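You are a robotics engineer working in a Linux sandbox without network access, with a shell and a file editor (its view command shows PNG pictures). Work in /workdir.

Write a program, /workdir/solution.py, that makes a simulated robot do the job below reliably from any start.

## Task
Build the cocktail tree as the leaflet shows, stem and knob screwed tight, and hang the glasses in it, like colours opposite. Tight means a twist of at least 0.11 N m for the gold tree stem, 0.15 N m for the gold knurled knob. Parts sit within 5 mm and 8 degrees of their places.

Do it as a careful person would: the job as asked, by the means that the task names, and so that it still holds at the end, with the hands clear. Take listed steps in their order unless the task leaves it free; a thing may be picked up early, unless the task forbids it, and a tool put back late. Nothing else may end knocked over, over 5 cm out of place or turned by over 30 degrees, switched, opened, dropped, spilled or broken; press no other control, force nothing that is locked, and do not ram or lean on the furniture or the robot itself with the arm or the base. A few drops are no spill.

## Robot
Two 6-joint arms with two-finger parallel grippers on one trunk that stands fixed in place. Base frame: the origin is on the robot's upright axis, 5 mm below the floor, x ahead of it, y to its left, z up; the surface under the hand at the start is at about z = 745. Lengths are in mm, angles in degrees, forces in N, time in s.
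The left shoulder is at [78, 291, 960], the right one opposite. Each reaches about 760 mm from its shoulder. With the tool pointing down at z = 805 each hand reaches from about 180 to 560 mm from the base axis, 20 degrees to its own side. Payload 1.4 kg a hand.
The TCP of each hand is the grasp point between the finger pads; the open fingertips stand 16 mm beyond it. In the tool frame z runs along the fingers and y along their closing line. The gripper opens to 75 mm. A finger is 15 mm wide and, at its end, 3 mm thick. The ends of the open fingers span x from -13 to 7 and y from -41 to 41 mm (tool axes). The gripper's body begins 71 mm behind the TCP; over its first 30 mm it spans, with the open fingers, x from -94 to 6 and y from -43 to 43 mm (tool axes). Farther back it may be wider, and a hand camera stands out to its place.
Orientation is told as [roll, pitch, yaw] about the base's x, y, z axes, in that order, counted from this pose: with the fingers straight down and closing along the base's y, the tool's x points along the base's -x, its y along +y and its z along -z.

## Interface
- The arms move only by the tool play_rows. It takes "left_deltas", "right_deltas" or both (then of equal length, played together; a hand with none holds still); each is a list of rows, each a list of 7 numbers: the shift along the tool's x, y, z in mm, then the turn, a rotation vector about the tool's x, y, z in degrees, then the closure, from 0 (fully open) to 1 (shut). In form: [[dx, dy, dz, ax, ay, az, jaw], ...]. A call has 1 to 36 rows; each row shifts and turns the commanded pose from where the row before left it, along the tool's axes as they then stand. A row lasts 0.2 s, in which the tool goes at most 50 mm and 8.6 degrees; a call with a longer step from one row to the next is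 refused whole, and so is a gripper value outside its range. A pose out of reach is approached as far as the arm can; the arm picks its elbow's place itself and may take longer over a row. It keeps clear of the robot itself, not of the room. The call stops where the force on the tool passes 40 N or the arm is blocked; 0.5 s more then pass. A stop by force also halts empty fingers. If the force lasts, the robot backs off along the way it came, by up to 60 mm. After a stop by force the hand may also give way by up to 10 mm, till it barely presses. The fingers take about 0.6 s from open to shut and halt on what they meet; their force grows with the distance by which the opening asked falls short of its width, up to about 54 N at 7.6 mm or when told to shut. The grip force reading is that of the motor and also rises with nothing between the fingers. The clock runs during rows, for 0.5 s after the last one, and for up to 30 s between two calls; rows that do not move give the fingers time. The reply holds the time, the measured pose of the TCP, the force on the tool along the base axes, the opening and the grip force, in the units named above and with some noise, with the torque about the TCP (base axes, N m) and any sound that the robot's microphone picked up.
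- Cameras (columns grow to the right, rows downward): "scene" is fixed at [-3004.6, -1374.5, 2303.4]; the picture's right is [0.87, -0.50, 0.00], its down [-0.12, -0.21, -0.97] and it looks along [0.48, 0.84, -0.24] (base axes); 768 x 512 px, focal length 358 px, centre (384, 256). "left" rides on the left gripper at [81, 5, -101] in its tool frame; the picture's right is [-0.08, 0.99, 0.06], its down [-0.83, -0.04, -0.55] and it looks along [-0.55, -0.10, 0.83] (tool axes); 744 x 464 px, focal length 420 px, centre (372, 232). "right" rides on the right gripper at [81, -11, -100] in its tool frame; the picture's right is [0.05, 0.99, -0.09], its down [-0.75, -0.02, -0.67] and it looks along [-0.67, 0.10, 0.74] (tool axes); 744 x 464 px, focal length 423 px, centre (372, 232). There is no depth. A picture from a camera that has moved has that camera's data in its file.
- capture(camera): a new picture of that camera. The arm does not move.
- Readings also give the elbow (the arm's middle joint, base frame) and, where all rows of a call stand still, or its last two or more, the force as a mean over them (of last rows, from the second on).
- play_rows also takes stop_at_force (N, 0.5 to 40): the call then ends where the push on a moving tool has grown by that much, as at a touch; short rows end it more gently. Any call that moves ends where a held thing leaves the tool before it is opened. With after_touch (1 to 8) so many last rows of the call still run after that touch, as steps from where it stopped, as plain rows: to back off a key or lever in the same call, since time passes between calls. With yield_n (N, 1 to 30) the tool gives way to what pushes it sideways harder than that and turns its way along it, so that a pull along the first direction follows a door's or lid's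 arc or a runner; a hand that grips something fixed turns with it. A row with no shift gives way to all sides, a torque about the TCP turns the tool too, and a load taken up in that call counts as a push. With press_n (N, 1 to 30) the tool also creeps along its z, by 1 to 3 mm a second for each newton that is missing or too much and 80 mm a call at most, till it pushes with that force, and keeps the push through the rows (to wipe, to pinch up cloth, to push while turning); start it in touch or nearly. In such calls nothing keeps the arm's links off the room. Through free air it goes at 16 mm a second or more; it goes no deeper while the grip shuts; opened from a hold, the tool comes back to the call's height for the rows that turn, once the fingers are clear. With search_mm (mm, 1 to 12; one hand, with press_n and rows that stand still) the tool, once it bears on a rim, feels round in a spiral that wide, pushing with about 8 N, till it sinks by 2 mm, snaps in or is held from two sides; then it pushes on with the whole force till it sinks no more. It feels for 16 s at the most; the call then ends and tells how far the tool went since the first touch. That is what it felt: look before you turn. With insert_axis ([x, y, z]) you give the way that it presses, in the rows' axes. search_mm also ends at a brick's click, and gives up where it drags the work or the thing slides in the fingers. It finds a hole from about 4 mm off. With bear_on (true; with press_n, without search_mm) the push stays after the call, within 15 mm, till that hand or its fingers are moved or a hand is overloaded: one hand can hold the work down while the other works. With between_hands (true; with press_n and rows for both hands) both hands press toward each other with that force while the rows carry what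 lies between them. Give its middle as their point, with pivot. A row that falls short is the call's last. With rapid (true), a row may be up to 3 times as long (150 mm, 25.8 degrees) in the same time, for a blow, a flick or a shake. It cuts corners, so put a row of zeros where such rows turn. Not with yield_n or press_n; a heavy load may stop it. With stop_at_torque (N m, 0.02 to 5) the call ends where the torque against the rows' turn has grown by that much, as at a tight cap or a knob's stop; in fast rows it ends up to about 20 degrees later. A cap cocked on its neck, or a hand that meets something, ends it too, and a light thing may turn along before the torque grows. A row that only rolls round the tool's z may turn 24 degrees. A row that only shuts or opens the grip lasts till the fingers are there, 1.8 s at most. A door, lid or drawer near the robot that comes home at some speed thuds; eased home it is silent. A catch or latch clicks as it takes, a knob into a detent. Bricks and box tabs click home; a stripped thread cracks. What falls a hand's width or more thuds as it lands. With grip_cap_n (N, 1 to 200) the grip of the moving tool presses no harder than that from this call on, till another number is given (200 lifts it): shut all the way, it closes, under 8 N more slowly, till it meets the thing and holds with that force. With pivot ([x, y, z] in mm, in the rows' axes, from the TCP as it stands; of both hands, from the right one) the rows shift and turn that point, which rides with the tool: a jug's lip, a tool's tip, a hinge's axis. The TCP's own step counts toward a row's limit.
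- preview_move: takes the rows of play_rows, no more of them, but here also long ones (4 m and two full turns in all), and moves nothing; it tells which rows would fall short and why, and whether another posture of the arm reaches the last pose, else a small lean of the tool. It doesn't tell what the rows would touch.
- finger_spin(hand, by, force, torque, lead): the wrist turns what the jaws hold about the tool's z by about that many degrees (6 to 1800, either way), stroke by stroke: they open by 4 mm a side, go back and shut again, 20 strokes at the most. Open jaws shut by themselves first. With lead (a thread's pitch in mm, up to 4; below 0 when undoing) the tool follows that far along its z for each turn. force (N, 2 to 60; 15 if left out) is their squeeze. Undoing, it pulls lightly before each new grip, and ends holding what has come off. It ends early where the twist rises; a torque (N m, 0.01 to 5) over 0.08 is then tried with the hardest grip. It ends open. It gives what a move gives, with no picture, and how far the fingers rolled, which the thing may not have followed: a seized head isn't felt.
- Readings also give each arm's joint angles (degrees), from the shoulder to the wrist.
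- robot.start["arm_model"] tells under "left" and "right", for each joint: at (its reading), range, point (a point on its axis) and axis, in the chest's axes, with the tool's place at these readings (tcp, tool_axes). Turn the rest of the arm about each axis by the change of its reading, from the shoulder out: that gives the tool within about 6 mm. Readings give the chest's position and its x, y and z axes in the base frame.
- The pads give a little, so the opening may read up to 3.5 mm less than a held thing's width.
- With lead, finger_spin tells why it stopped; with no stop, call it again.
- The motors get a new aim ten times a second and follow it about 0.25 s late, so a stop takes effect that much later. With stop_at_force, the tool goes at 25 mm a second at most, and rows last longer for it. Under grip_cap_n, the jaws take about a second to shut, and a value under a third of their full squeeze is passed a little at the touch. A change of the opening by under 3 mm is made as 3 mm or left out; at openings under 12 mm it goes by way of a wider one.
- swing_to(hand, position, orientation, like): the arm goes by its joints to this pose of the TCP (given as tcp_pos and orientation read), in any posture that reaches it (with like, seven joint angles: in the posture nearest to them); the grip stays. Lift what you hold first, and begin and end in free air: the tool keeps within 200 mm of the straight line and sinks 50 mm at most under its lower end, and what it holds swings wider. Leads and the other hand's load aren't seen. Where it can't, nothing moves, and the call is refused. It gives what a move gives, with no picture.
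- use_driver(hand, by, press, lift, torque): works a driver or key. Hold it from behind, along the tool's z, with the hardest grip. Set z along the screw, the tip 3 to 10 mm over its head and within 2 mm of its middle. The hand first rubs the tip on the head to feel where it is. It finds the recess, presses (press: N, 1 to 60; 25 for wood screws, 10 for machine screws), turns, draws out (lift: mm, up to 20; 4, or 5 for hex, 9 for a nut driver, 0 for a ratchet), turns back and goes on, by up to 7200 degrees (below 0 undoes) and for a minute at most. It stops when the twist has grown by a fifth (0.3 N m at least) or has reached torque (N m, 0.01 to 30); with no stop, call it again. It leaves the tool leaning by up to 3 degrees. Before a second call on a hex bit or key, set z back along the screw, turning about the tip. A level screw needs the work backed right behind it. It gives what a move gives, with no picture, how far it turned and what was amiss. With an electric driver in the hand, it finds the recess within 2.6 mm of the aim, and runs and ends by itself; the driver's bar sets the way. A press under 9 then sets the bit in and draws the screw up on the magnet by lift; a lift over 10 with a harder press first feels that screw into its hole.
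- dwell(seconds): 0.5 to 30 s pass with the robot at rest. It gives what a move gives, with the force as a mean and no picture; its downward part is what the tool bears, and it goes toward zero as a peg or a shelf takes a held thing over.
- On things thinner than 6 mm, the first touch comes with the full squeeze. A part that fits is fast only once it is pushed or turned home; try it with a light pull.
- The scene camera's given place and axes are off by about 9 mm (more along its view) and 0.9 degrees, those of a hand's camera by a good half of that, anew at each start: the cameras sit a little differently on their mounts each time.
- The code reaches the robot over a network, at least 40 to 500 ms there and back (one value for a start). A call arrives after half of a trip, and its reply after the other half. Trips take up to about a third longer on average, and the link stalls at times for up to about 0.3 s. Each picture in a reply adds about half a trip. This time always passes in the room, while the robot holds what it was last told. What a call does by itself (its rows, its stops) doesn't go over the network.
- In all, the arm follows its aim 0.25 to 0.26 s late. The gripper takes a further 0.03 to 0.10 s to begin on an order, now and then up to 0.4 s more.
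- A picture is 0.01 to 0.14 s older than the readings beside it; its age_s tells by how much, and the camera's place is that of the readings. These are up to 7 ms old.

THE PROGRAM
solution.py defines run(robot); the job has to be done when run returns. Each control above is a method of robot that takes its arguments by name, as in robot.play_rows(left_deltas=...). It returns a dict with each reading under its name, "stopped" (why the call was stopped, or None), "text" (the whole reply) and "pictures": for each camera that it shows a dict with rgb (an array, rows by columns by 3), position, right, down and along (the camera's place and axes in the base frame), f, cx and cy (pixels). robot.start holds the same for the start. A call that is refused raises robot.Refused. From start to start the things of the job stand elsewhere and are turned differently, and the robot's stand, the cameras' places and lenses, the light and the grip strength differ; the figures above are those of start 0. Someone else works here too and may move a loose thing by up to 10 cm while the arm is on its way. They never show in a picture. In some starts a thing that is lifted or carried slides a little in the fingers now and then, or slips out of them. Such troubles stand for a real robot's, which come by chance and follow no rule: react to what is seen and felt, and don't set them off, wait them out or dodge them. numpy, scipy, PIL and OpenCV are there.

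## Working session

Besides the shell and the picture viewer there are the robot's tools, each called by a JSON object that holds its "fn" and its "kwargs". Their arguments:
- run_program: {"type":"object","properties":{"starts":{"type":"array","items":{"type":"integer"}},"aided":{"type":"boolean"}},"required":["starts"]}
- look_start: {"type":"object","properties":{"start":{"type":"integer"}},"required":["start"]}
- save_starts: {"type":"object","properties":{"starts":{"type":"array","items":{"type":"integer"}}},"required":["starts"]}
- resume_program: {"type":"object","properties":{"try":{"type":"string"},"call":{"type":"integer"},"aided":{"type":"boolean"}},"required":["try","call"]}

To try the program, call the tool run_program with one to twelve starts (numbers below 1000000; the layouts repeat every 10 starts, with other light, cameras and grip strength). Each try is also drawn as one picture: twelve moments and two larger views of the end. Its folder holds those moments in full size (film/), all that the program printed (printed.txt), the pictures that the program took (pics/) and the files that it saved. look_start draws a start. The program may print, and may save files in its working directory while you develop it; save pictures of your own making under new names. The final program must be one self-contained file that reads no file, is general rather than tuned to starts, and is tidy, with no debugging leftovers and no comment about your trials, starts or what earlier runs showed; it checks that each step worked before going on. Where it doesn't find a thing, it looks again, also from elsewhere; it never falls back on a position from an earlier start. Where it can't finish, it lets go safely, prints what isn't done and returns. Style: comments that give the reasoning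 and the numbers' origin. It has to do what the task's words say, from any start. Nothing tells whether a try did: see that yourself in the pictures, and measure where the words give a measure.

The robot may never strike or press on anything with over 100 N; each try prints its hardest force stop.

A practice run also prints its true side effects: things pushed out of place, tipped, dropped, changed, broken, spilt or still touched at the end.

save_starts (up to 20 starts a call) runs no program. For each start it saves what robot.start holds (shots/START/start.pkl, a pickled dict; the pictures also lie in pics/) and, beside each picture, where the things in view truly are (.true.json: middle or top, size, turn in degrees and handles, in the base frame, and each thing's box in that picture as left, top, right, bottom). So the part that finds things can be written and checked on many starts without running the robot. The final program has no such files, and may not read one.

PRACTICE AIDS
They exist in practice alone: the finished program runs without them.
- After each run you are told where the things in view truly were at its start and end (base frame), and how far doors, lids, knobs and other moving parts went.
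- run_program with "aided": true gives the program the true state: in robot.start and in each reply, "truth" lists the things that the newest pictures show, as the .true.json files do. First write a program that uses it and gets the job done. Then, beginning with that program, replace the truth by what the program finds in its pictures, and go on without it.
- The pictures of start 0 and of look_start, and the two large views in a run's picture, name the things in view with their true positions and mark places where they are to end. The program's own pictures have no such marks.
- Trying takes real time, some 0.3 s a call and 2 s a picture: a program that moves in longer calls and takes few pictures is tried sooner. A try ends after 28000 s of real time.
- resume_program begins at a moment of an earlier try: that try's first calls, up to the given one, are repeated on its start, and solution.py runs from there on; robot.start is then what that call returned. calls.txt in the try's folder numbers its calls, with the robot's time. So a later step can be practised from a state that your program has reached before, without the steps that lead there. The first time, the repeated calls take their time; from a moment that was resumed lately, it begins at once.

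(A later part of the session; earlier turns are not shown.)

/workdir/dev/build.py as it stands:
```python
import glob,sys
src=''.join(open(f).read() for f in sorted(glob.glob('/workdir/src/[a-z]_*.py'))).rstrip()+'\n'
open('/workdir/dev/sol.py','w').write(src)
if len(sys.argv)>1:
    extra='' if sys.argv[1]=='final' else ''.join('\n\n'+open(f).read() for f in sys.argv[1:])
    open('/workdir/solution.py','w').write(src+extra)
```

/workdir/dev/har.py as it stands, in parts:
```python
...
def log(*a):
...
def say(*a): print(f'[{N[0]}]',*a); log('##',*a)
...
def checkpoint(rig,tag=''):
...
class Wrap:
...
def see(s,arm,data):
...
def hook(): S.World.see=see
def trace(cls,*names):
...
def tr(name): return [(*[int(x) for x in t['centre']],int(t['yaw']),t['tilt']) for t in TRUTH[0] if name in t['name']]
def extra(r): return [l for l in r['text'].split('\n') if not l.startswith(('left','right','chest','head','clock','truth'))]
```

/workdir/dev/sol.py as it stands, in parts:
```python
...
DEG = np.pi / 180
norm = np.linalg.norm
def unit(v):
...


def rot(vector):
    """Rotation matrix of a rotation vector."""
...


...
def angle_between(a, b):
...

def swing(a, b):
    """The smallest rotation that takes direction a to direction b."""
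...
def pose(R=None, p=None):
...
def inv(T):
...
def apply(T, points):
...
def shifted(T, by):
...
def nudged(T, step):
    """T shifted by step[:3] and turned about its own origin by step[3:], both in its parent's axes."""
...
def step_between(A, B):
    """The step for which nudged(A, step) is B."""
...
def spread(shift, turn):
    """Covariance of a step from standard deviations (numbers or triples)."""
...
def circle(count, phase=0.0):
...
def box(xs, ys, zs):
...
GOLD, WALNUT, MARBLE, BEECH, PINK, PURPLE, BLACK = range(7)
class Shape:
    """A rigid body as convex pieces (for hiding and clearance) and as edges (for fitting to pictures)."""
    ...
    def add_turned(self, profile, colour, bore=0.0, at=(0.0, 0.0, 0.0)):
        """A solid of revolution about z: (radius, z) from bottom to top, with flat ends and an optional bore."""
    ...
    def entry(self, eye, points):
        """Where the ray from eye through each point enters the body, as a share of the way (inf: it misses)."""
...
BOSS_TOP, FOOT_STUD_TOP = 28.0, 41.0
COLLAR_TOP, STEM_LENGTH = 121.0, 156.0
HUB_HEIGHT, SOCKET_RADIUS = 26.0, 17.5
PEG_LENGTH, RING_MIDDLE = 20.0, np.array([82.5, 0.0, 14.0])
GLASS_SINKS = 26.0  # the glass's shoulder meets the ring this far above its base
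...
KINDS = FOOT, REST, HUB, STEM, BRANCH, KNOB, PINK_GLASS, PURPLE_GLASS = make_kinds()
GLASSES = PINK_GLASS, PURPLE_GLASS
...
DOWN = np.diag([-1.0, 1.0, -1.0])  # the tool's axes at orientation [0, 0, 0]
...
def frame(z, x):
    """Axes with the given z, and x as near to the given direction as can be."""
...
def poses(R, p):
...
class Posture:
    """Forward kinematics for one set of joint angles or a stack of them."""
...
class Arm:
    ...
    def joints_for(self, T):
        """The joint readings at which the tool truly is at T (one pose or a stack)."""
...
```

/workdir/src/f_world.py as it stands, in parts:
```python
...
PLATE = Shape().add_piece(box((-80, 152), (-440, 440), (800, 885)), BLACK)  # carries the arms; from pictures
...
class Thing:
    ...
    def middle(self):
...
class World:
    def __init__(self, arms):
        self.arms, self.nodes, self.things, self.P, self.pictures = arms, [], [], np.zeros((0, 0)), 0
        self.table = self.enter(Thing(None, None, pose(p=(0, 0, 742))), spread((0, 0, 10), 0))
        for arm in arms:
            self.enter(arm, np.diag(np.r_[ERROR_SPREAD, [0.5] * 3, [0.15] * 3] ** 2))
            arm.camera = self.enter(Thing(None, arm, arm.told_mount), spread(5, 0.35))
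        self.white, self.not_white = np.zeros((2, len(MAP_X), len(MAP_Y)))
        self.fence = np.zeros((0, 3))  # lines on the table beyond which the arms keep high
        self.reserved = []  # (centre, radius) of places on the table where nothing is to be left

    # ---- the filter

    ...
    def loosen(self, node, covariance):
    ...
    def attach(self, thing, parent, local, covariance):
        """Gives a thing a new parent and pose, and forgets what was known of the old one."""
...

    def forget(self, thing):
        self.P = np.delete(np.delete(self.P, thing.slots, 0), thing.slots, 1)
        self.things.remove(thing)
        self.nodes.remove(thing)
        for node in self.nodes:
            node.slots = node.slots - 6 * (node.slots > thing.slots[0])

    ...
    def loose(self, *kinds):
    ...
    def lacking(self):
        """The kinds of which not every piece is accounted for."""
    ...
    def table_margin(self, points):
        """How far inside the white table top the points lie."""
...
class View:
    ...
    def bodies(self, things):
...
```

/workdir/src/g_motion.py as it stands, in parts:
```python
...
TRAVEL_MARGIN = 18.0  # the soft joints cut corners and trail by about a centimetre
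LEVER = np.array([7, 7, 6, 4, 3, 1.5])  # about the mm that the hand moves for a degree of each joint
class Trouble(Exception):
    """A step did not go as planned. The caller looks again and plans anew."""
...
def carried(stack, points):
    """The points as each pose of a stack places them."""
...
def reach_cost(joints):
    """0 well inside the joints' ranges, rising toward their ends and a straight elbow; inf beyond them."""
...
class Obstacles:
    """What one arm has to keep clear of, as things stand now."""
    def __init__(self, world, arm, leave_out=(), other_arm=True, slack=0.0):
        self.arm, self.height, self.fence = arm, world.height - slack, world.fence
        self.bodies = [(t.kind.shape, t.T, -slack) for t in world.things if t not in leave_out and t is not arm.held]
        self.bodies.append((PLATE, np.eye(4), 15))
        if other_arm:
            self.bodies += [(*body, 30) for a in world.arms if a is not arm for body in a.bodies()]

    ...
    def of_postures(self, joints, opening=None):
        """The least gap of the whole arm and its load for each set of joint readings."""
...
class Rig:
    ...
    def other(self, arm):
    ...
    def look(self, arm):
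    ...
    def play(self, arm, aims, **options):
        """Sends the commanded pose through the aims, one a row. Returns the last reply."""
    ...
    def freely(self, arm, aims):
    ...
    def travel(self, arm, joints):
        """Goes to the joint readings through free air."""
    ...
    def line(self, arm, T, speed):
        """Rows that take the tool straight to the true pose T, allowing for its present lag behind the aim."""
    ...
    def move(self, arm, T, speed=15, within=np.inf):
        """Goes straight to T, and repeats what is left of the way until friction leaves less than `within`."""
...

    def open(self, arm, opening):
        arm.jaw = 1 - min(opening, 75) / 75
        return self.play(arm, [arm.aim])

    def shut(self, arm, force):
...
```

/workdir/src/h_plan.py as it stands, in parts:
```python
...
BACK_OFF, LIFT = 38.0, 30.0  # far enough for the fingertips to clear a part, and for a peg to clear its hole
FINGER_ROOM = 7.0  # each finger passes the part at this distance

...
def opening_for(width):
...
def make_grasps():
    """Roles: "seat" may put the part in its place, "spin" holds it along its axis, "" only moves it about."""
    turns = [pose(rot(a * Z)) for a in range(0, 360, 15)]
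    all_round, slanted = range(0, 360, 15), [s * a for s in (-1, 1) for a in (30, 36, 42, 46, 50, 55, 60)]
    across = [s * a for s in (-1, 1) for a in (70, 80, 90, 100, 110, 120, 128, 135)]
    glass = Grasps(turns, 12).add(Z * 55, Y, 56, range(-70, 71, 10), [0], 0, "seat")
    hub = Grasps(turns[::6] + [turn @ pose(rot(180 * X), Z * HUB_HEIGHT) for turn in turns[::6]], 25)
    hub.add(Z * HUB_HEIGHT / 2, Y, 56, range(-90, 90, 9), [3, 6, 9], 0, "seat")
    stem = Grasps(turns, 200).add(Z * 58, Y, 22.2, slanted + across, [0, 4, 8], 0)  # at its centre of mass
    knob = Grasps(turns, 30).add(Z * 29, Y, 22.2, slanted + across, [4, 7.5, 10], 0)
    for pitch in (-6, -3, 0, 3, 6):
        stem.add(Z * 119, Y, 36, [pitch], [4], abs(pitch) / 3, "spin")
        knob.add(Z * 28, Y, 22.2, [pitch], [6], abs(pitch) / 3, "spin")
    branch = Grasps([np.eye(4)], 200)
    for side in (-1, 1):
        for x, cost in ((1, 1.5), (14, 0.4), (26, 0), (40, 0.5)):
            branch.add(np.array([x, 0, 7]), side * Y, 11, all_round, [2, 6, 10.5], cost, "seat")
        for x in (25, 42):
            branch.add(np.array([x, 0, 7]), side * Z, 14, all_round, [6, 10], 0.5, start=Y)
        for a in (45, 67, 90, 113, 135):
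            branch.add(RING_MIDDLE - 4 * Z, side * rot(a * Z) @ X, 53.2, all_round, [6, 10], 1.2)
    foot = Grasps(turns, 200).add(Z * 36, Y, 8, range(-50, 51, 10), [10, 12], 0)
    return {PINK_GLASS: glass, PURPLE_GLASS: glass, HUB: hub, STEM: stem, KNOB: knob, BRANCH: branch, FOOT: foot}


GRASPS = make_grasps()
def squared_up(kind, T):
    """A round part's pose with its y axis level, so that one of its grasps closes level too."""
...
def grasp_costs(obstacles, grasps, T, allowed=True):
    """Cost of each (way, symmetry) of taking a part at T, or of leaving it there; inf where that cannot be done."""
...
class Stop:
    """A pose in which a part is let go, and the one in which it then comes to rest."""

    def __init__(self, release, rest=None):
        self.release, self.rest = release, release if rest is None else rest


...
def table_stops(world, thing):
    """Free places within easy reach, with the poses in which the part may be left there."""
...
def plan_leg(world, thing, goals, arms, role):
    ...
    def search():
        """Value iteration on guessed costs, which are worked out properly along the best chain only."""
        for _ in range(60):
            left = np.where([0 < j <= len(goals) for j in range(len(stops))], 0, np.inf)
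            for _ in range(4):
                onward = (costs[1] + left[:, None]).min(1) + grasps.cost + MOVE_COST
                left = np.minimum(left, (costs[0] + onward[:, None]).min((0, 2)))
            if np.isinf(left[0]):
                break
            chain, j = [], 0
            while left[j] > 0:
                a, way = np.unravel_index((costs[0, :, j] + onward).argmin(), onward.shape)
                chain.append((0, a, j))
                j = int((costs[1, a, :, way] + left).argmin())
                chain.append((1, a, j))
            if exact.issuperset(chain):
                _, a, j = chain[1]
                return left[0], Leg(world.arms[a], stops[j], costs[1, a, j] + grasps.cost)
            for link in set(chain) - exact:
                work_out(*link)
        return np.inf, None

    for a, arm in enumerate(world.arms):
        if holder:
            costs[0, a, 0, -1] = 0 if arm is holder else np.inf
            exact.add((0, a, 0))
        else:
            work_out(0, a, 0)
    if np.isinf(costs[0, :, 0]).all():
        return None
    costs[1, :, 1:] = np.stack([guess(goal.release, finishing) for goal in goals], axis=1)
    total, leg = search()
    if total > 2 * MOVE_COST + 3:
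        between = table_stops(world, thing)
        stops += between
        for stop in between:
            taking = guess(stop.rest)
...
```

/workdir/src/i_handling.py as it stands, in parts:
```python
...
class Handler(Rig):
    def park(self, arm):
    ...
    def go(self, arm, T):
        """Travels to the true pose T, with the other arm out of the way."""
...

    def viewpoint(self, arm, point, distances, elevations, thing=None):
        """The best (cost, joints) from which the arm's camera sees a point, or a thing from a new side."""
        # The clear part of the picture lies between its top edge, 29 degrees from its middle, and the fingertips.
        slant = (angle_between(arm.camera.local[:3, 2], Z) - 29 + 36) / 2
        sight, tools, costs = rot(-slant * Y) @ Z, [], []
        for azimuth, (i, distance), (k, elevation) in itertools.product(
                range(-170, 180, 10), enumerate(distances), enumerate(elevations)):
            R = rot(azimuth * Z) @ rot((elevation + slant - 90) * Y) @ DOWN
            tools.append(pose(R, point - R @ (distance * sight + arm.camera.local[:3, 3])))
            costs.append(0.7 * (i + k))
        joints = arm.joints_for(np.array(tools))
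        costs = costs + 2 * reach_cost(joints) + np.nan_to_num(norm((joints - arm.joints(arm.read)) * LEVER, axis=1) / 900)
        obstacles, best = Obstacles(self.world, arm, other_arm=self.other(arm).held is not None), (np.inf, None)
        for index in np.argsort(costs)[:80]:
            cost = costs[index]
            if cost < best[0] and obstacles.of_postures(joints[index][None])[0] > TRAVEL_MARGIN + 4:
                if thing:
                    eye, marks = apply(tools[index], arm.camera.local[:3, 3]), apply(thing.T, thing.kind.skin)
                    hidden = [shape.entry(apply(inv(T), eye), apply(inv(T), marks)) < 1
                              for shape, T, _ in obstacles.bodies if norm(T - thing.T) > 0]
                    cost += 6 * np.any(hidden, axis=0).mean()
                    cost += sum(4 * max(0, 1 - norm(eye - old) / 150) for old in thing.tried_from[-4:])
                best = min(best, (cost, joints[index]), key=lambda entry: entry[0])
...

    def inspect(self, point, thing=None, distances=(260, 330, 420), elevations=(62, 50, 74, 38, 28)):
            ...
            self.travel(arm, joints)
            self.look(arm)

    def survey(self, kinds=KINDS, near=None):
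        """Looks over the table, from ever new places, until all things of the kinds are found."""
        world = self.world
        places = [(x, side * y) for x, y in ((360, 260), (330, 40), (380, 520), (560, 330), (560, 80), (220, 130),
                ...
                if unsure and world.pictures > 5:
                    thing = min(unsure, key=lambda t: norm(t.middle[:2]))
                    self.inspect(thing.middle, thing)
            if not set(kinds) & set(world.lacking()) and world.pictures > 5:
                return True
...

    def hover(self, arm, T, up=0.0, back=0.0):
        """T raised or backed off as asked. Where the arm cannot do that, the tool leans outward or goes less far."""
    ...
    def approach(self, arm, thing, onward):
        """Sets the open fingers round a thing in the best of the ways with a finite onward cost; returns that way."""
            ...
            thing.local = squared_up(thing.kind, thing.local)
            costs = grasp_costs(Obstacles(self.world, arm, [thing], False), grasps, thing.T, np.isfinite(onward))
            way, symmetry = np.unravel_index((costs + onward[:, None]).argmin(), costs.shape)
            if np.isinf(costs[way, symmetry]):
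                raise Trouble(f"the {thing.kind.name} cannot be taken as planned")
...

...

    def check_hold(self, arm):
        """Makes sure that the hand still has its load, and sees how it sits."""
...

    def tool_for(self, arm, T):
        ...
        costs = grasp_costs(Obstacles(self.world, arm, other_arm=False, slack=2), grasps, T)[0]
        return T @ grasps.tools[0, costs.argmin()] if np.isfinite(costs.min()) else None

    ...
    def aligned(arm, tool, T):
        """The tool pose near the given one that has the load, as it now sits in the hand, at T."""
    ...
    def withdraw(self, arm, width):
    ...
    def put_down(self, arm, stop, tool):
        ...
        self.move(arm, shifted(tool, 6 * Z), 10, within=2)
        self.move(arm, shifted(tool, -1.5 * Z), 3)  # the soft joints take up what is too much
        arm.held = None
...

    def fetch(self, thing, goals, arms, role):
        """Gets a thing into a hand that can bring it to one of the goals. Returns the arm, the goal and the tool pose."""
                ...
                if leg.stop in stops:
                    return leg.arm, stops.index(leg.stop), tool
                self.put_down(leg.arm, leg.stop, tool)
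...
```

View /tmp/m.png

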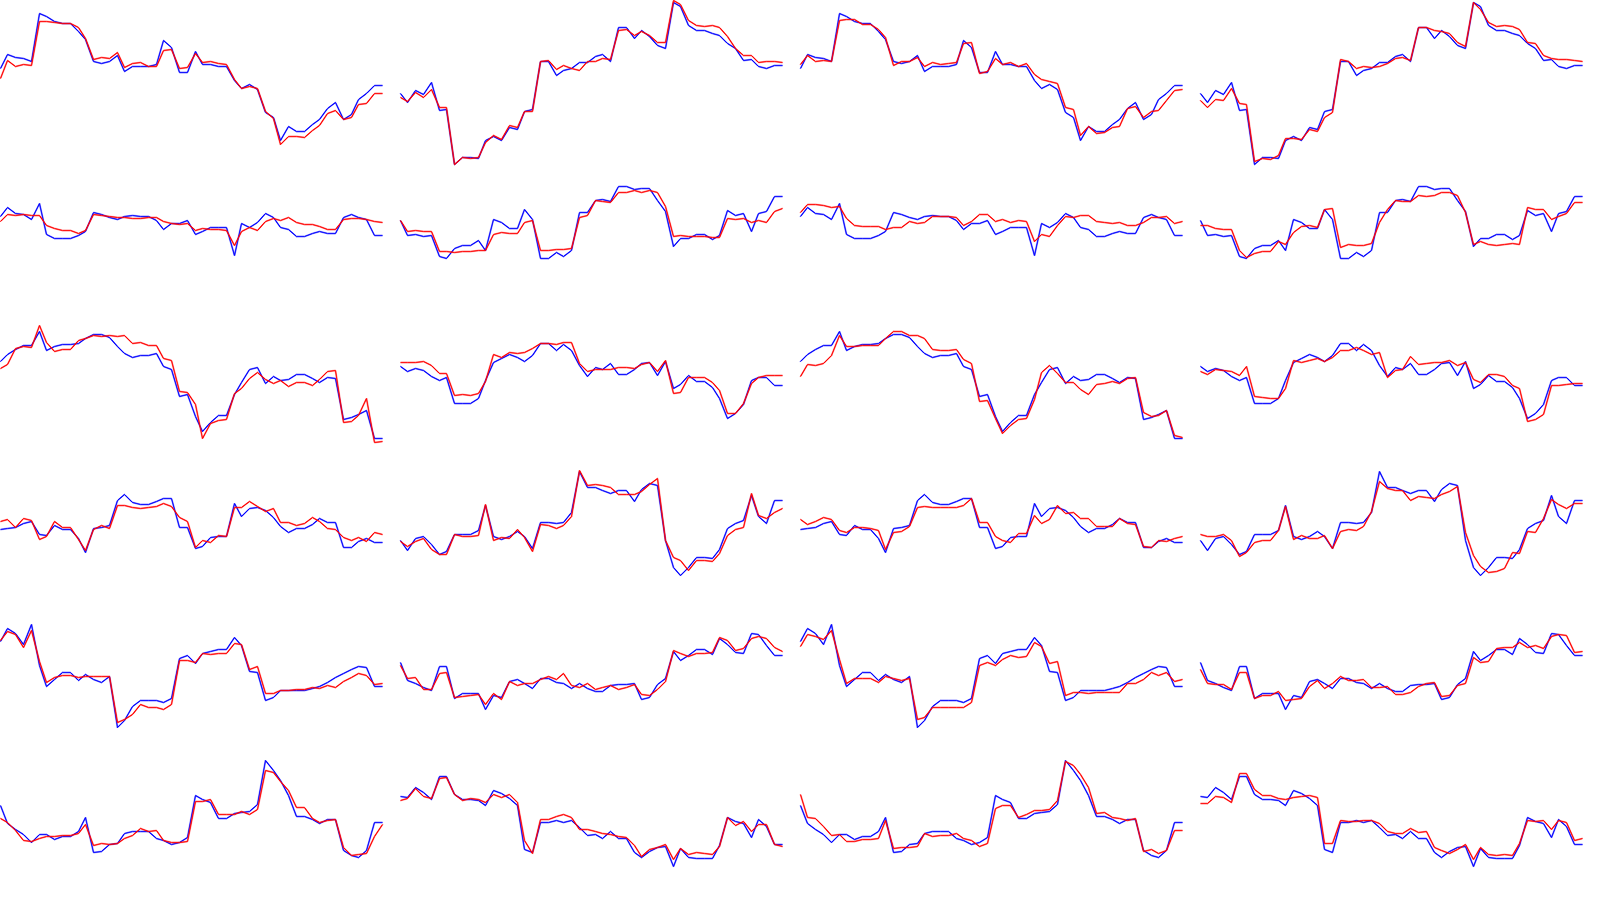

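```bash
cd /workdir; python3 - <<'E'
p='/workdir/src/i_handling.py'; s=open(p).read()
i=s.index("    def viewpoint("); j=s.index("    def survey(")
s=s[:i]+'''    def viewpoint(self, arm, marks, distances, elevations, subjects, shunned):
        """The best (cost, joints) from which the arm's camera sees the marks, away from the shunned eye points."""
        # The clear part of the picture lies between its top edge, 29 degrees from its middle, and the fingertips.
        slant = (angle_between(arm.camera.local[:3, 2], Z) - 29 + 36) / 2
        sight, tools, costs = rot(-slant * Y) @ Z, [], []
        for azimuth, (i, distance), (k, elevation) in itertools.product(
                range(-170, 180, 10), enumerate(distances), enumerate(elevations)):
            R = rot(azimuth * Z) @ rot((elevation + slant - 90) * Y) @ DOWN
            tools.append(pose(R, marks.mean(0) - R @ (distance * sight + arm.camera.local[:3, 3])))
            costs.append(0.7 * (i + k))
        joints, eyes = arm.joints_for(np.array(tools)), carried(np.array(tools), arm.camera.local[None, :3, 3])[:, 0]
        costs += 2 * reach_cost(joints) + np.nan_to_num(norm((joints - arm.joints(arm.read)) * LEVER, axis=1)) / 900
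        for eye in shunned:
            costs += 4 * np.clip(1 - norm(eyes - eye, axis=1) / 150, 0, 1)
        obstacles, best = Obstacles(self.world, arm, other_arm=self.other(arm).held is not None), (np.inf, None)
        screens = [(shape, inv(T)) for shape, T, _ in obstacles.bodies if all(norm(T - t.T) > 0 for t in subjects)]
        for index in np.argsort(costs)[:150]:
            if costs[index] < best[0] and obstacles.of_postures(joints[index][None])[0] > TRAVEL_MARGIN + 2:
                hidden = np.any([shape.entry(apply(T, eyes[index]), apply(T, marks)) < 1 for shape, T in screens], axis=0)
                best = min(best, (costs[index] + 8 * hidden.mean(), joints[index]), key=lambda entry: entry[0])
        return best

    def inspect(self, marks, distances=(260, 330, 420), elevations=(62, 50, 74, 38, 28), subjects=(), shunned=()):
        """Takes a picture of some points with the empty hand that is best placed for it; returns that arm."""
        choices = [(*self.viewpoint(arm, np.atleast_2d(marks), distances, elevations, subjects, shunned), arm)
                   for arm in self.arms if not arm.held]
        cost, joints, arm = min(choices, key=lambda entry: entry[0])
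        if np.isinf(cost):
            return None
        if not self.other(arm).held:
            self.park(self.other(arm))
        arm.jaw = 0.0  # what matters then shows between the fingers
        self.travel(arm, joints)
        self.look(arm)
        return arm

    def look_anew(self, thing, **view):
        self.inspect(apply(thing.T, thing.kind.skin), subjects=[thing], shunned=thing.tried_from[-4:], **view)

'''+s[j:]
s=s.replace('''                    thing = min(unsure, key=lambda t: norm(t.middle[:2]))
                    self.inspect(thing.middle, thing)
''','''                    self.look_anew(min(unsure, key=lambda t: norm(t.middle[:2])))
''')
s=s.replace("shifted(tool, -1.5 * Z), 3)","shifted(tool, -4 * Z), 3)")
open(p,'w').write(s)
p='/workdir/src/g_motion.py'; s=open(p).read()
s=s.replace('''        self.bodies.append((PLATE, np.eye(4), 15))
''','''        self.bodies += [(PLATE, np.eye(4), 15)] + world.imagined
''')
open(p,'w').write(s)
p='/workdir/src/f_world.py'; s=open(p).read()
s=s.replace('''nothing is to be left
''','''nothing is to be left
        self.imagined = []  # (shape, pose, margin) of obstacles that are not there yet
''')
open(p,'w').write(s)
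E
cat > src/j_build.py <<'E'
# ======================================================================================================
# Building the tree
# ======================================================================================================

CROWN = Shape().add_turned([(130, 160), (130, 240)], GOLD).add_turned([(30, 0), (30, 160)], GOLD)  # a finished tree


class Builder(Handler):
    def __init__(self, robot):
        super().__init__(robot)
        self.tree, self.site, self.screwer, self.lost_at = {}, None, None, None

    @property
    def foot(self):
        return self.world.loose(FOOT)[0]

    # ---- the building site

    def fence_in(self):
        """Everything needed lies in the hull of the parts and the robot; the leaflet stands somewhere behind it."""
        points = [apply(t.T, t.kind.skin) for t in self.world.loose()] + [box((0, 330), (-650, 650), [0])]
        edges = ConvexHull(np.vstack(points)[:, :2]).equations
        self.world.fence = edges[edges[:, 0] > 0.4] - [0, 0, 45]

    def choose_site(self):
        """A hand can point straight down at the knob only about 400 mm from its arm's base: the foot goes there."""
        world, start = self.world, self.foot.T[:3, 3]
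        grid = box(range(290, 540, 10), range(-560, 561, 15), [world.height])
        way = grid - start
        cost = norm(way, axis=1) / 60 + np.clip(100 - world.table_margin(grid), 0, None) / 10
        cost[world.table_margin(grid) < 55] = np.inf
        for thing in world.loose():
            if thing.kind is not FOOT:
                offsets = (apply(thing.T, thing.kind.bulk[::15]) - start) * [1, 1, 0]
                along = np.clip(offsets @ way.T / (norm(way, axis=1) ** 2 + 1), 0, 1)
                gaps = np.where(along > 0, norm(offsets[:, None] - along[..., None] * way, axis=-1), np.inf).min(0) - 90
                # The rest has to stay where it is; parts can be moved aside.
                cost += 100 * (gaps < 8) + (gaps < 30) if thing.kind is REST else 2.0 * (gaps < 15)
        costs = [cost + np.interp(norm((grid - arm.base)[:, :2], axis=1), (280, 350, 390, 420, 470, 480),
                                  (30, 0, 0, 2, 12, 1000)) for arm in self.arms]
        a, index = np.unravel_index(np.argmin(costs), (2, len(grid)))
        self.screwer, self.site = self.arms[a], grid[index]
        world.reserved = [(self.site, 150)] + [(at, 105) for at in np.linspace(start, self.site, 8)]

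    def in_the_way(self):
        """A part that lies in the foot's path, or that could not be reached past the growing tree."""
        world, start = self.world, self.foot.T[:3, 3]
        way = (self.site - start) * [1, 1, 0]
        for thing in sorted(world.loose(*KINDS[2:]), key=lambda t: t.middle[0]):
            offsets = (apply(thing.T, thing.kind.skin) - start) * [1, 1, 0]
            along = np.clip(offsets @ way / (way @ way + 1), 0, 1)
            if norm(way) > 15 and (norm(offsets - np.outer(along, way), axis=1)[along > 0] < 102).any():
                yield thing
            elif norm(way) <= 15 and thing.kind is not STEM and not self.stays_in_reach(thing, thing.T):
                yield thing

    def stays_in_reach(self, thing, T):
        for arm in self.arms:
            obstacles = Obstacles(self.world, arm, self.world.loose(*KINDS[2:]) + [thing], other_arm=False)
            obstacles.bodies.append((CROWN, pose(p=self.site), 12))
            if np.isfinite(grasp_costs(obstacles, GRASPS[thing.kind], squared_up(thing.kind, T))).any():
                return True
        return False

    def set_aside(self, thing):
        def places():
            stops = [s for s in table_stops(self.world, thing) if norm(apply(s.rest, thing.kind.shape.middle) - thing.middle) > 40]
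            verdicts = {}
            for stop in stops:
                spot = tuple(apply(stop.rest, thing.kind.shape.middle)[:2].round(-1))
                if spot not in verdicts:
                    verdicts[spot] = self.stays_in_reach(thing, stop.rest)
                if verdicts[spot]:
                    yield stop

        arm, stop, tool = self.fetch(thing, lambda: list(places()), self.arms, "")
        self.put_down(arm, stop, tool)

    def draw_foot(self):
        """Slides the foot, which is too heavy to lift, to the site by its stud."""
        world, foot, grasps = self.world, self.foot, GRASPS[FOOT]
        best = (np.inf,)
        for arm, share in itertools.product(self.arms, (1, 0.6, 0.3)):
            end = shifted(foot.T, share * (self.site - foot.T[:3, 3]) * [1, 1, 0])
            obstacles = Obstacles(world, arm, [foot], other_arm=False)
            onward = grasp_costs(obstacles, grasps, end) + grasps.cost[:, None] + 20 * (1 - share)
            total = (onward + grasp_costs(obstacles, grasps, foot.T)).min()
            best = min(best, (total, arm, onward, end), key=lambda entry: entry[0])
        if np.isinf(best[0]):
            raise Trouble("the foot's stud is out of reach")
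        _, arm, onward, end = best
        self.approach(arm, foot, onward)
        self.shut(arm, grasps.force)
        begin = arm.T
        goal = shifted(begin, end[:3, 3] - foot.T[:3, 3])
        # The joints are so soft that the aim runs some 50 mm ahead before the foot follows.
        for _ in range(12 + int(norm(step_between(begin, goal)) / 8)):
            left = step_between(arm.T, goal)[:3] * [1, 1, 0]
            if norm(left) < 4 or arm.opening < 3 or norm(step_between(arm.read, arm.aim)[:3]) > 110:
                break
            ahead = arm.T[:3, 3] + unit(left) * min(norm(left), 22)
            self.freely(arm, self.line(arm, pose(begin, [*ahead[:2], begin[2, 3]]), 6))
        self.relax(arm)
        world.shove(foot, step_between(begin, arm.T)[:3] * [1, 1, 0], 3 if arm.opening > 3 else 30)
        self.withdraw(arm, grasps.width[0])
        self.look(arm)

    # ---- fitting parts

    def seat(self, slot):
        """The thing that carries a slot of the tree, and the slot's pose on it."""
        name, k = slot
        if name == "stem":
            return self.foot, pose(p=Z * BOSS_TOP)
        stem = self.tree["stem", 0]
        if name == "hub":  # with a corner toward the arm, no branch points straight at it or away from it
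            outward = (stem.T[:3, 3] - self.screwer.base) * [1, 1, 0]
            return stem, pose(frame(Z, stem.T[:3, :3].T @ outward) @ rot(45 * Z), Z * COLLAR_TOP)
        if name == "knob":
            return stem, pose(p=Z * (COLLAR_TOP + HUB_HEIGHT))
        if name == "branch":
            return self.tree["hub", 0], pose(rot(90 * k * Z)) @ pose(p=(SOCKET_RADIUS, 0, HUB_HEIGHT))
        return self.tree["branch", k], pose(p=RING_MIDDLE - Z * GLASS_SINKS)

    def place_of(self, slot):
        parent, local = self.seat(slot)
        return parent.T @ local

    def height_over(self, thing, slot):
        return (inv(self.place_of(slot)) @ thing.T)[2, 3]

    def steer(self, arm, T, within):
        """Brings the load to T. Small turns are left alone, since each one upsets the position again."""
        for _ in range(9):
            load = arm.held.T
            step = step_between(load, self.aligned(arm, arm.T, T) @ arm.held.local)
            while np.isinf(reach_cost(arm.joints_for(nudged(load, step) @ inv(arm.held.local)))) and norm(step[3:]) < 12:
                step[3:] += np.cross(unit((T[:3, 3] - arm.base) * [1, 1, 0]), Z)  # lean outward to reach it
            step[3:] *= norm(step[3:]) > 1.2
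            if norm(step[:2]) < within and abs(step[2]) < 1.5 and not step[3:].any():
                break
            step[:3] *= 0.8 if norm(step[:3]) < 3 else 1
            self.move(arm, nudged(load, step) @ inv(arm.held.local), 6)

    def insert(self, arm, slot, tool, entry, seated, within):
        """Lowers the load onto its seat. It meets its pin or hole `entry` above that, and can sink to `seated`."""
        thing, (parent, _) = arm.held, self.seat(slot)
        self.go(arm, self.hover(arm, tool, up=entry + 12))
        marks = apply(thing.T, thing.kind.skin[thing.kind.skin[:, 2] < 30])
        marks = np.vstack([marks, apply(self.place_of(slot), circle(len(marks)) * 20)])
        watcher = self.inspect(marks, (200, 240, 290, 350, 430), (20, 27, 35, 45), [thing, parent])
        for attempt in range(8):
            # If the aim was true and it still does not go in, the pictures are a little off: try all round.
            aside = rot(137 * attempt * Z) @ X * 0.4 * attempt * (attempt > 1)
            for _ in range(3):
                self.check_hold(arm, watcher)
                T = shifted(self.place_of(slot), aside + Z * (entry + 3))
                far = norm((T - thing.T)[:2, 3]) > 2 + 2 * within
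                self.steer(arm, T, 2 * within if far else within)
                if not far:
                    break
            above = arm.aim
            if self.press_home(arm, slot, entry, seated):
                return watcher
            self.freely(arm, [nudged(arm.aim, step_between(arm.aim, above) * (k + 1) / 5) for k in range(5)])
        raise Trouble(f"the {thing.kind.name} does not go onto its seat")

    def press_home(self, arm, slot, entry, seated):
        """Aims below the seat; the arm then presses with about 0.4 N for each mm that it cannot go."""
        def sink(by):
            count = int(by / 3) + 1
            self.freely(arm, [shifted(arm.aim, -Z * by * (k + 1) / count) for k in range(count)])
            return self.height_over(arm.held, slot)

        height = sink(self.height_over(arm.held, slot) - max(seated - 6, entry - 12))
        if height > entry - 3.5:
            return False
        for push in range(4):
            if height < seated + 1.2 and (push or entry - seated < 9):
                return True
            if push:  # rocking frees a part that has wedged
                at = inv(arm.T) @ arm.held.T
                self.freely(arm, [arm.aim @ at @ pose(rot(2.5 * axis)) @ inv(at) for axis in circle(4)] + [arm.aim])
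            height = sink(7 if push else min(height - seated + 6, 24))
        return height < seated + 2

    def let_go(self, arm, slot, lift=0.0):
        parent, local = self.seat(slot)
        thing, arm.held = arm.held, None
        self.world.attach(thing, parent, shifted(local, Z * lift), spread(0.5, (1, 1, 3)))
        self.tree[slot] = thing

    def fit(self, slots, thing, entry, within):
        """Puts a hub, branch or glass into the handiest of the slots."""
        arm, stop, tool = self.fetch(thing, lambda: [Stop(self.place_of(s), slot=s) for s in slots], self.arms, "seat")
        watcher = self.insert(arm, stop.slot, tool, entry, 0, within)
        self.let_go(arm, stop.slot)
        self.relax(arm)
        self.withdraw(arm, arm.opening)
        self.look(arm)
        if watcher:
            self.look(watcher)

    # ---- screwing

    def over_axis(self, arm, T, rolls):
        """Tool poses that pinch T's origin from above at the rolls, leaning outward no more than the reach asks."""
        outward = unit((T[:3, 3] - arm.base) * [1, 1, 0])
        leans = np.array([rot(lean * np.cross(outward, Z)) for lean in np.arange(0, 14, 0.5)])
        R = leans @ np.array([rot(roll * Z) @ frame(-Z, -outward) for roll in rolls])[:, None]
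        R = swing(Z, self.foot.T[:3, 2]) @ R
        tools = poses(R, T[:3, 3] - R @ SPIN_PINCH)
        fine = np.isfinite(reach_cost(arm.joints_for(tools)))
        if not fine.any(1).all():
            raise Trouble("the tree is too far away for screwing")
        return tools[np.arange(len(tools)), fine.argmax(1)]

    def roll_of(self, arm):
        inward = unit((arm.base - arm.T[:3, 3]) * [1, 1, 0])
        return np.arctan2(np.cross(inward, arm.T[:3, 0])[2], inward @ arm.T[:3, 0]) / DEG

    def stroke(self, arm, T, to, step, **options):
        roll = self.roll_of(arm)
        rolls = np.linspace(roll, to, 2 + int(abs(to - roll) / step))
        return self.play(arm, list(Posture(arm, arm.joints_for(self.over_axis(arm, T, rolls))).tool), **options)

    def screw(self, slot, thing, entry, thread, lead, grip_height, width):
        arm, _, _ = self.fetch(thing, lambda: [Stop(self.place_of(slot))], [self.screwer], "spin")

        def pinch(lift):
            return self.place_of(slot) @ pose(p=Z * (grip_height + lift))

        tool = self.aligned(arm, self.over_axis(arm, pinch(0), [85])[0], self.place_of(slot))
        watcher = self.insert(arm, slot, tool, entry, thread, 0.8)
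        lift = apply(inv(pinch(0)) @ arm.T, SPIN_PINCH)[2]
        self.stroke(arm, pinch(lift - 3), -90, 7)  # the first half turn makes the thread catch
        self.let_go(arm, slot, thread)
        for stroke in range(1, 20):
            lift = max(0.0, thread - stroke * lead / 2)
            self.open(arm, opening_for(width))
            self.stroke(arm, pinch(lift + 1), 90, 15, rapid=True)
            self.shut(arm, 25)
            if arm.opening < width - 8:
                raise Trouble(f"the {thing.kind.name} fell off")
            if self.stroke(arm, pinch(lift + 1), -90, 7, stop_at_torque=0.25)["stopped"]:
                break
        thing.local = self.seat(slot)[1]
        self.tighten(arm, watcher)
        self.withdraw(arm, width)
        self.look(watcher)

    def tighten(self, arm, watcher):
        pass

    # ---- the job

    def next_step(self):
        """Does whatever is due next. Returns False once nothing is."""
        world, tree = self.world, self.tree
        if set(world.lacking()) - {REST} or self.site is None:
            self.survey(near=self.lost_at)
            self.lost_at = None
        if self.site is None:
            self.fence_in()
            self.choose_site()

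        def nearest(*kinds):
            return min(world.loose(*kinds), key=lambda t: t.middle[0])

        if ("stem", 0) not in tree:
            for thing in self.in_the_way():
                self.set_aside(thing)
                return True
            if norm((self.site - self.foot.T[:3, 3])[:2]) > 15:
                self.draw_foot()
            else:
                world.reserved = [(self.site, 150)]
                self.screw(("stem", 0), nearest(STEM), 11, 5, 1.25, 119, 36)
        elif ("hub", 0) not in tree:
            self.fit([("hub", 0)], nearest(HUB), 35, 1.0)
        elif ("knob", 0) not in tree:
            self.screw(("knob", 0), nearest(KNOB), 9, 4, 1.0, 28, 22.2)
        elif any(("branch", k) not in tree for k in range(4)):
            self.fit([("branch", k) for k in range(4) if ("branch", k) not in tree], nearest(BRANCH), PEG_LENGTH, 0.6)
        elif any(("glass", k) not in tree for k in range(4)):
            thing = nearest(*GLASSES)
            twin = [k for k in range(4) if ("glass", k) in tree and tree["glass", k].kind is thing.kind]
            free = [(twin[0] + 2) % 4] if twin else [k for k in range(4) if not {("glass", k), ("glass", (k + 2) % 4)} & set(tree)]
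            self.fit([("glass", k) for k in free], thing, GLASS_SINKS, 1.5)
        else:
            return False
        return True


E
python3 - <<'E'
p='/workdir/src/h_plan.py'; s=open(p).read()
s=s.replace('''    def __init__(self, release, rest=None):
        self.release, self.rest = release, release if rest is None else rest''','''    def __init__(self, release, rest=None, slot=None):
        self.release, self.rest, self.slot = release, release if rest is None else rest, slot''')
s=s.replace('''FINGER_ROOM = 7.0''','''SPIN_PINCH = np.array([-1, 0, 5.0])  # the point between the pads, in the tool frame, that holds a screw's head
FINGER_ROOM = 7.0''').replace("[pitch], [4],","[pitch], [5],").replace("[pitch], [6],","[pitch], [5],")
s=s.replace("costs[1, a, j] + grasps.cost)","(costs[1, a, j] + grasps.cost)[:, None])")
s=s.replace("    if np.isinf(costs[0, :, 0]).all():","    if np.isinf(costs[0, :, 0]).all() or not goals:")
open(p,'w').write(s)
p='/workdir/src/i_handling.py'; s=open(p).read()
s=s.replace("grasps, thing.T, np.isfinite(onward))\n","grasps, thing.T,\n                                np.isfinite(onward).any(1)) + onward\n").replace("(costs + onward[:, None]).argmin()","costs.argmin()")
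s=s.replace("def check_hold(self, arm):","def check_hold(self, arm, watcher=None):").replace('''0.3))
        self.look(arm)
''','''0.3))
        self.look(arm)
        if watcher:
            self.look(watcher)
''').replace("return leg.arm, stops.index(leg.stop), tool","return leg.arm, leg.stop, tool")
open(p,'w').write(s)
p='/workdir/src/g_motion.py'; s=open(p).read()
s=s.replace('''    def open(self, arm''','''    def relax(self, arm):
        """Takes the aim back to where the tool is, so that the hand does not spring away when it lets go."""
        step = step_between(arm.aim, arm.read)
        count = int(max(norm(step[:3]) / 12, norm(step[3:]) / 4)) + 1
        self.freely(arm, [nudged(arm.aim, step * (k + 1) / count) for k in range(count)])

    def open(self, arm''')
open(p,'w').write(s)
p='/workdir/src/f_world.py'; s=open(p).read()
s=s.replace('''    def forget(self''','''    def shove(self, thing, by, doubt):
        thing.local = shifted(thing.local, by)
        self.loosen(thing, spread((doubt, doubt, 0), 0))

    def forget(self''')
open(p,'w').write(s)
E
cat >> dev/har.py <<'E'
def alltrace():
    hook(); trace(Handler,'pick','put_down','look_anew','fetch'); trace(Builder,'draw_foot','set_aside')
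    f=Builder.press_home
    def ph(s,arm,slot,*a):
        rel=lambda:np.r_[(inv(s.place_of(slot))@arm.held.T)[:3,3],(inv(s.place_of(slot))@arm.held.T)[:2,2]/DEG]
        b=rel(); r=f(s,arm,slot,*a); log('## press',slot,b,'->',rel(),r); return r
    Builder.press_home=ph
E
cat > solution.py <<'E'
import sys; sys.path.insert(0,'/workdir/dev')
from har import *
alltrace()
def tighten(H,L,W):
    h=L.name; nm='knurled' if ('knob',0) in H.tree else 'tree stem'
    def st(r,cap=False):
        if cap: H.robot.capture(camera=W.name)
        return f"{r[h+'_orientation'][2]}/{r[h+'_ft_torque'][2]}"+(str(extra(r)) if extra(r) else '')+(f" [{[t[2:4] for t in tr(nm)]} {[t[3] for t in tr('foot')]}]" if cap else '')
    def turn(a,**k): return H.play(L,[L.aim@pose(rot(a*Z))],**k)
    H.open(L,L.opening+14); H.stroke(L,L.T@pose(p=SPIN_PINCH),80,15,rapid=True)
    log('## T',st(H.shut(L,200),1))
    log('## T',*[st(turn(1),i%4==3) for i in range(8)])
    log('## T',st(H.open(L,L.opening+14),1),st(H.shut(L,200),1))
    log('## T',*[st(turn(-1),i%4==3) for i in range(12)])
    log('## T',*[st(turn(2),i%4==3) for i in range(16)]); H.relax(L)
Builder.tighten=tighten
def run(robot):
    H=Builder(Wrap(robot)); w=H.world; bad=0
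    for a in H.arms: w.see(a,robot.start['pictures'][a.name])
    while bad<2:
        try:
            checkpoint(H)
            if not H.next_step(): break
        except Trouble as e: say('TROUBLE',e); bad+=1
        except Exception: say(traceback.format_exc()[-600:]); break
    say(list(H.tree))
E
cd dev; python3 build.py; python3 -c "import har"
```

```text
(no output)
```

{"fn": "run_program", "kwargs": {"starts": [6,34,15], "aided": true}}

```text
start 6: the program ran to its end; ended at 64 s after 38 calls; force stops 0; side effects: none; picture: runs/017_start6/film.png
truly, at the start (base frame, mm): marble tree foot middle [462.0, 269.0, 767.0], turned -70.0 degrees; walnut hub middle [290.0, 52.0, 760.0], turned -5.0 degrees; gold tree branch middle [334.0, 588.0, 766.0], turned -81.0 degrees; purple cordial glass middle [374.0, -109.0, 784.0], turned -23.0 degrees; gold tree branch middle [463.0, 723.0, 752.0], turned -135.0 degrees; pink cordial glass middle [584.0, 53.0, 784.0], turned -58.0 degrees; gold tree branch middle [536.0, 475.0, 752.0], turned 129.0 degrees; purple cordial glass middle [480.0, 65.0, 784.0], turned 163.0 degrees; gold tree branch middle [220.0, 491.0, 752.0], turned 180.0 degrees; pink cordial glass middle [466.0, -121.0, 784.0], turned -35.0 degrees; gold tree stem middle [270.0, 278.0, 765.0], turned 118.0 degrees; gold knurled knob middle [265.0, 147.0, 758.0], turned -67.0 degrees; beech branch rest middle [380.0, 531.0, 759.0], turned -105.0 degrees
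truly, at the end (base frame, mm): marble tree foot middle [545.0, 222.0, 767.0], turned -70.0 degrees; walnut hub middle [290.0, 52.0, 760.0], turned -5.0 degrees; purple cordial glass middle [374.0, -109.0, 784.0], turned -23.0 degrees; gold tree branch middle [463.0, 723.0, 752.0], turned -135.0 degrees; pink cordial glass middle [584.0, 53.0, 784.0], turned -58.0 degrees; gold tree branch middle [536.0, 475.0, 752.0], turned 129.0 degrees; purple cordial glass middle [480.0, 65.0, 784.0], turned 163.0 degrees; gold tree branch middle [220.0, 491.0, 752.0], turned 180.0 degrees; pink cordial glass middle [466.0, -121.0, 784.0], turned -35.0 degrees; gold tree stem middle [266.0, 275.0, 765.0], turned -155.0 degrees; gold knurled knob middle [265.0, 147.0, 758.0], turned -67.0 degrees; beech branch rest middle [380.0, 531.0, 759.0], turned -105.0 degrees; wooden muddler middle [431.0, -648.0, 809.0], turned -84.0 degrees
[28] TROUBLE the fingers did not close properly on the stem
[38] TROUBLE the fingers did not close properly on the stem
[38] []

start 34: the program ran to its end; ended at 454 s after 281 calls; force stops 0; side effects: ct knob is still touched; picture: runs/017_start34/film.png
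truly, at the start (base frame, mm): marble tree foot middle [468.0, 159.0, 765.0], turned -112.0 degrees; walnut hub middle [324.0, 8.0, 758.0], turned -167.0 degrees; gold tree branch middle [451.0, 584.0, 766.0], turned -71.0 degrees; purple cordial glass middle [583.0, -148.0, 782.0], turned -51.0 degrees; gold tree branch middle [494.0, 488.0, 766.0], turned -12.0 degrees; pink cordial glass middle [563.0, -51.0, 782.0], turned 7.0 degrees; gold tree branch middle [323.0, 338.0, 750.0], turned 74.0 degrees; purple cordial glass middle [233.0, -165.0, 782.0], turned 84.0 degrees; gold tree branch middle [494.0, 425.0, 761.0], turned -176.0 degrees; pink cordial glass middle [376.0, -276.0, 782.0], turned 95.0 degrees; gold tree stem middle [605.0, 273.0, 764.0], turned 94.0 degrees; gold knurled knob middle [468.0, 31.0, 756.0], turned -38.0 degrees; beech branch rest middle [455.0, 462.0, 757.0], turned -102.0 degrees
truly, at the end (base frame, mm): marble tree foot middle [442.0, 169.0, 765.0], turned -113.0 degrees; walnut hub middle [442.0, 169.0, 908.0], turned 116.0 degrees; purple cordial glass middle [583.0, -148.0, 782.0], turned -51.0 degrees; pink cordial glass middle [563.0, -51.0, 782.0], turned 7.0 degrees; gold tree branch middle [323.0, 338.0, 750.0], turned 74.0 degrees; purple cordial glass middle [233.0, -165.0, 782.0], turned 84.0 degrees; pink cordial glass middle [376.0, -276.0, 782.0], turned 95.0 degrees; gold knurled knob middle [236.0, 79.0, 783.0], turned 149.0 degrees; beech branch rest middle [455.0, 462.0, 757.0], turned -102.0 degrees
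[281] TROUBLE the left arm finds no free way
[281] Traceback (most recent call last):
  File "solution.py", line 23, in run
    if not H.next_step(): break
           ~~~~~~~~~~~^^
  File "/workdir/dev/sol.py", line 1992, in next_step
    self.screw(("knob", 0), nearest(KNOB), 9, 4, 1.0, 28, 22.2)
                            ~~~~~~~^^^^^^
  File "/workdir/dev/sol.py", line 1978, in nearest
    return min(world.loose(*kinds), key=lambda t: t.middle[0])
ValueError: min() iterable argument is empty

[281] [('stem', 0), ('hub', 0)]

start 15: the program ran to its end; ended at 87 s after 53 calls; force stops 0; side effects: none; picture: runs/017_start15/film.png
truly, at the start (base frame, mm): marble tree foot middle [396.0, -21.0, 755.0], turned 57.0 degrees; walnut hub middle [598.0, -387.0, 748.0], turned -116.0 degrees; gold tree branch middle [272.0, 157.0, 740.0], turned -79.0 degrees; purple cordial glass middle [310.0, -357.0, 772.0], turned 148.0 degrees; gold tree branch middle [413.0, 405.0, 740.0], turned -2.0 degrees; pink cordial glass middle [429.0, -371.0, 772.0], turned -149.0 degrees; gold tree branch middle [569.0, 180.0, 740.0], turned 22.0 degrees; purple cordial glass middle [355.0, -231.0, 772.0], turned -118.0 degrees; gold tree branch middle [610.0, 24.0, 740.0], turned 103.0 degrees; pink cordial glass middle [574.0, -520.0, 772.0], turned 149.0 degrees; gold tree stem middle [286.0, -488.0, 753.0], turned 144.0 degrees; beech branch rest middle [409.0, 228.0, 747.0], turned -103.0 degrees
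truly, at the end (base frame, mm): marble tree foot middle [362.0, -48.0, 755.0], turned 54.0 degrees; walnut hub middle [598.0, -387.0, 748.0], turned -116.0 degrees; gold tree branch middle [272.0, 157.0, 740.0], turned -79.0 degrees; gold tree branch middle [569.0, 180.0, 740.0], turned 22.0 degrees; gold tree branch middle [610.0, 24.0, 740.0], turned 103.0 degrees; pink cordial glass middle [574.0, -520.0, 772.0], turned 149.0 degrees; gold tree stem middle [286.0, -488.0, 753.0], turned 144.0 degrees; gold knurled knob middle [216.0, 76.0, 746.0], turned -1.0 degrees; beech branch rest middle [409.0, 228.0, 747.0], turned -103.0 degrees
[53] TROUBLE there is no way to handle the branch
[53] TROUBLE there is no way to handle the branch
[53] []
```

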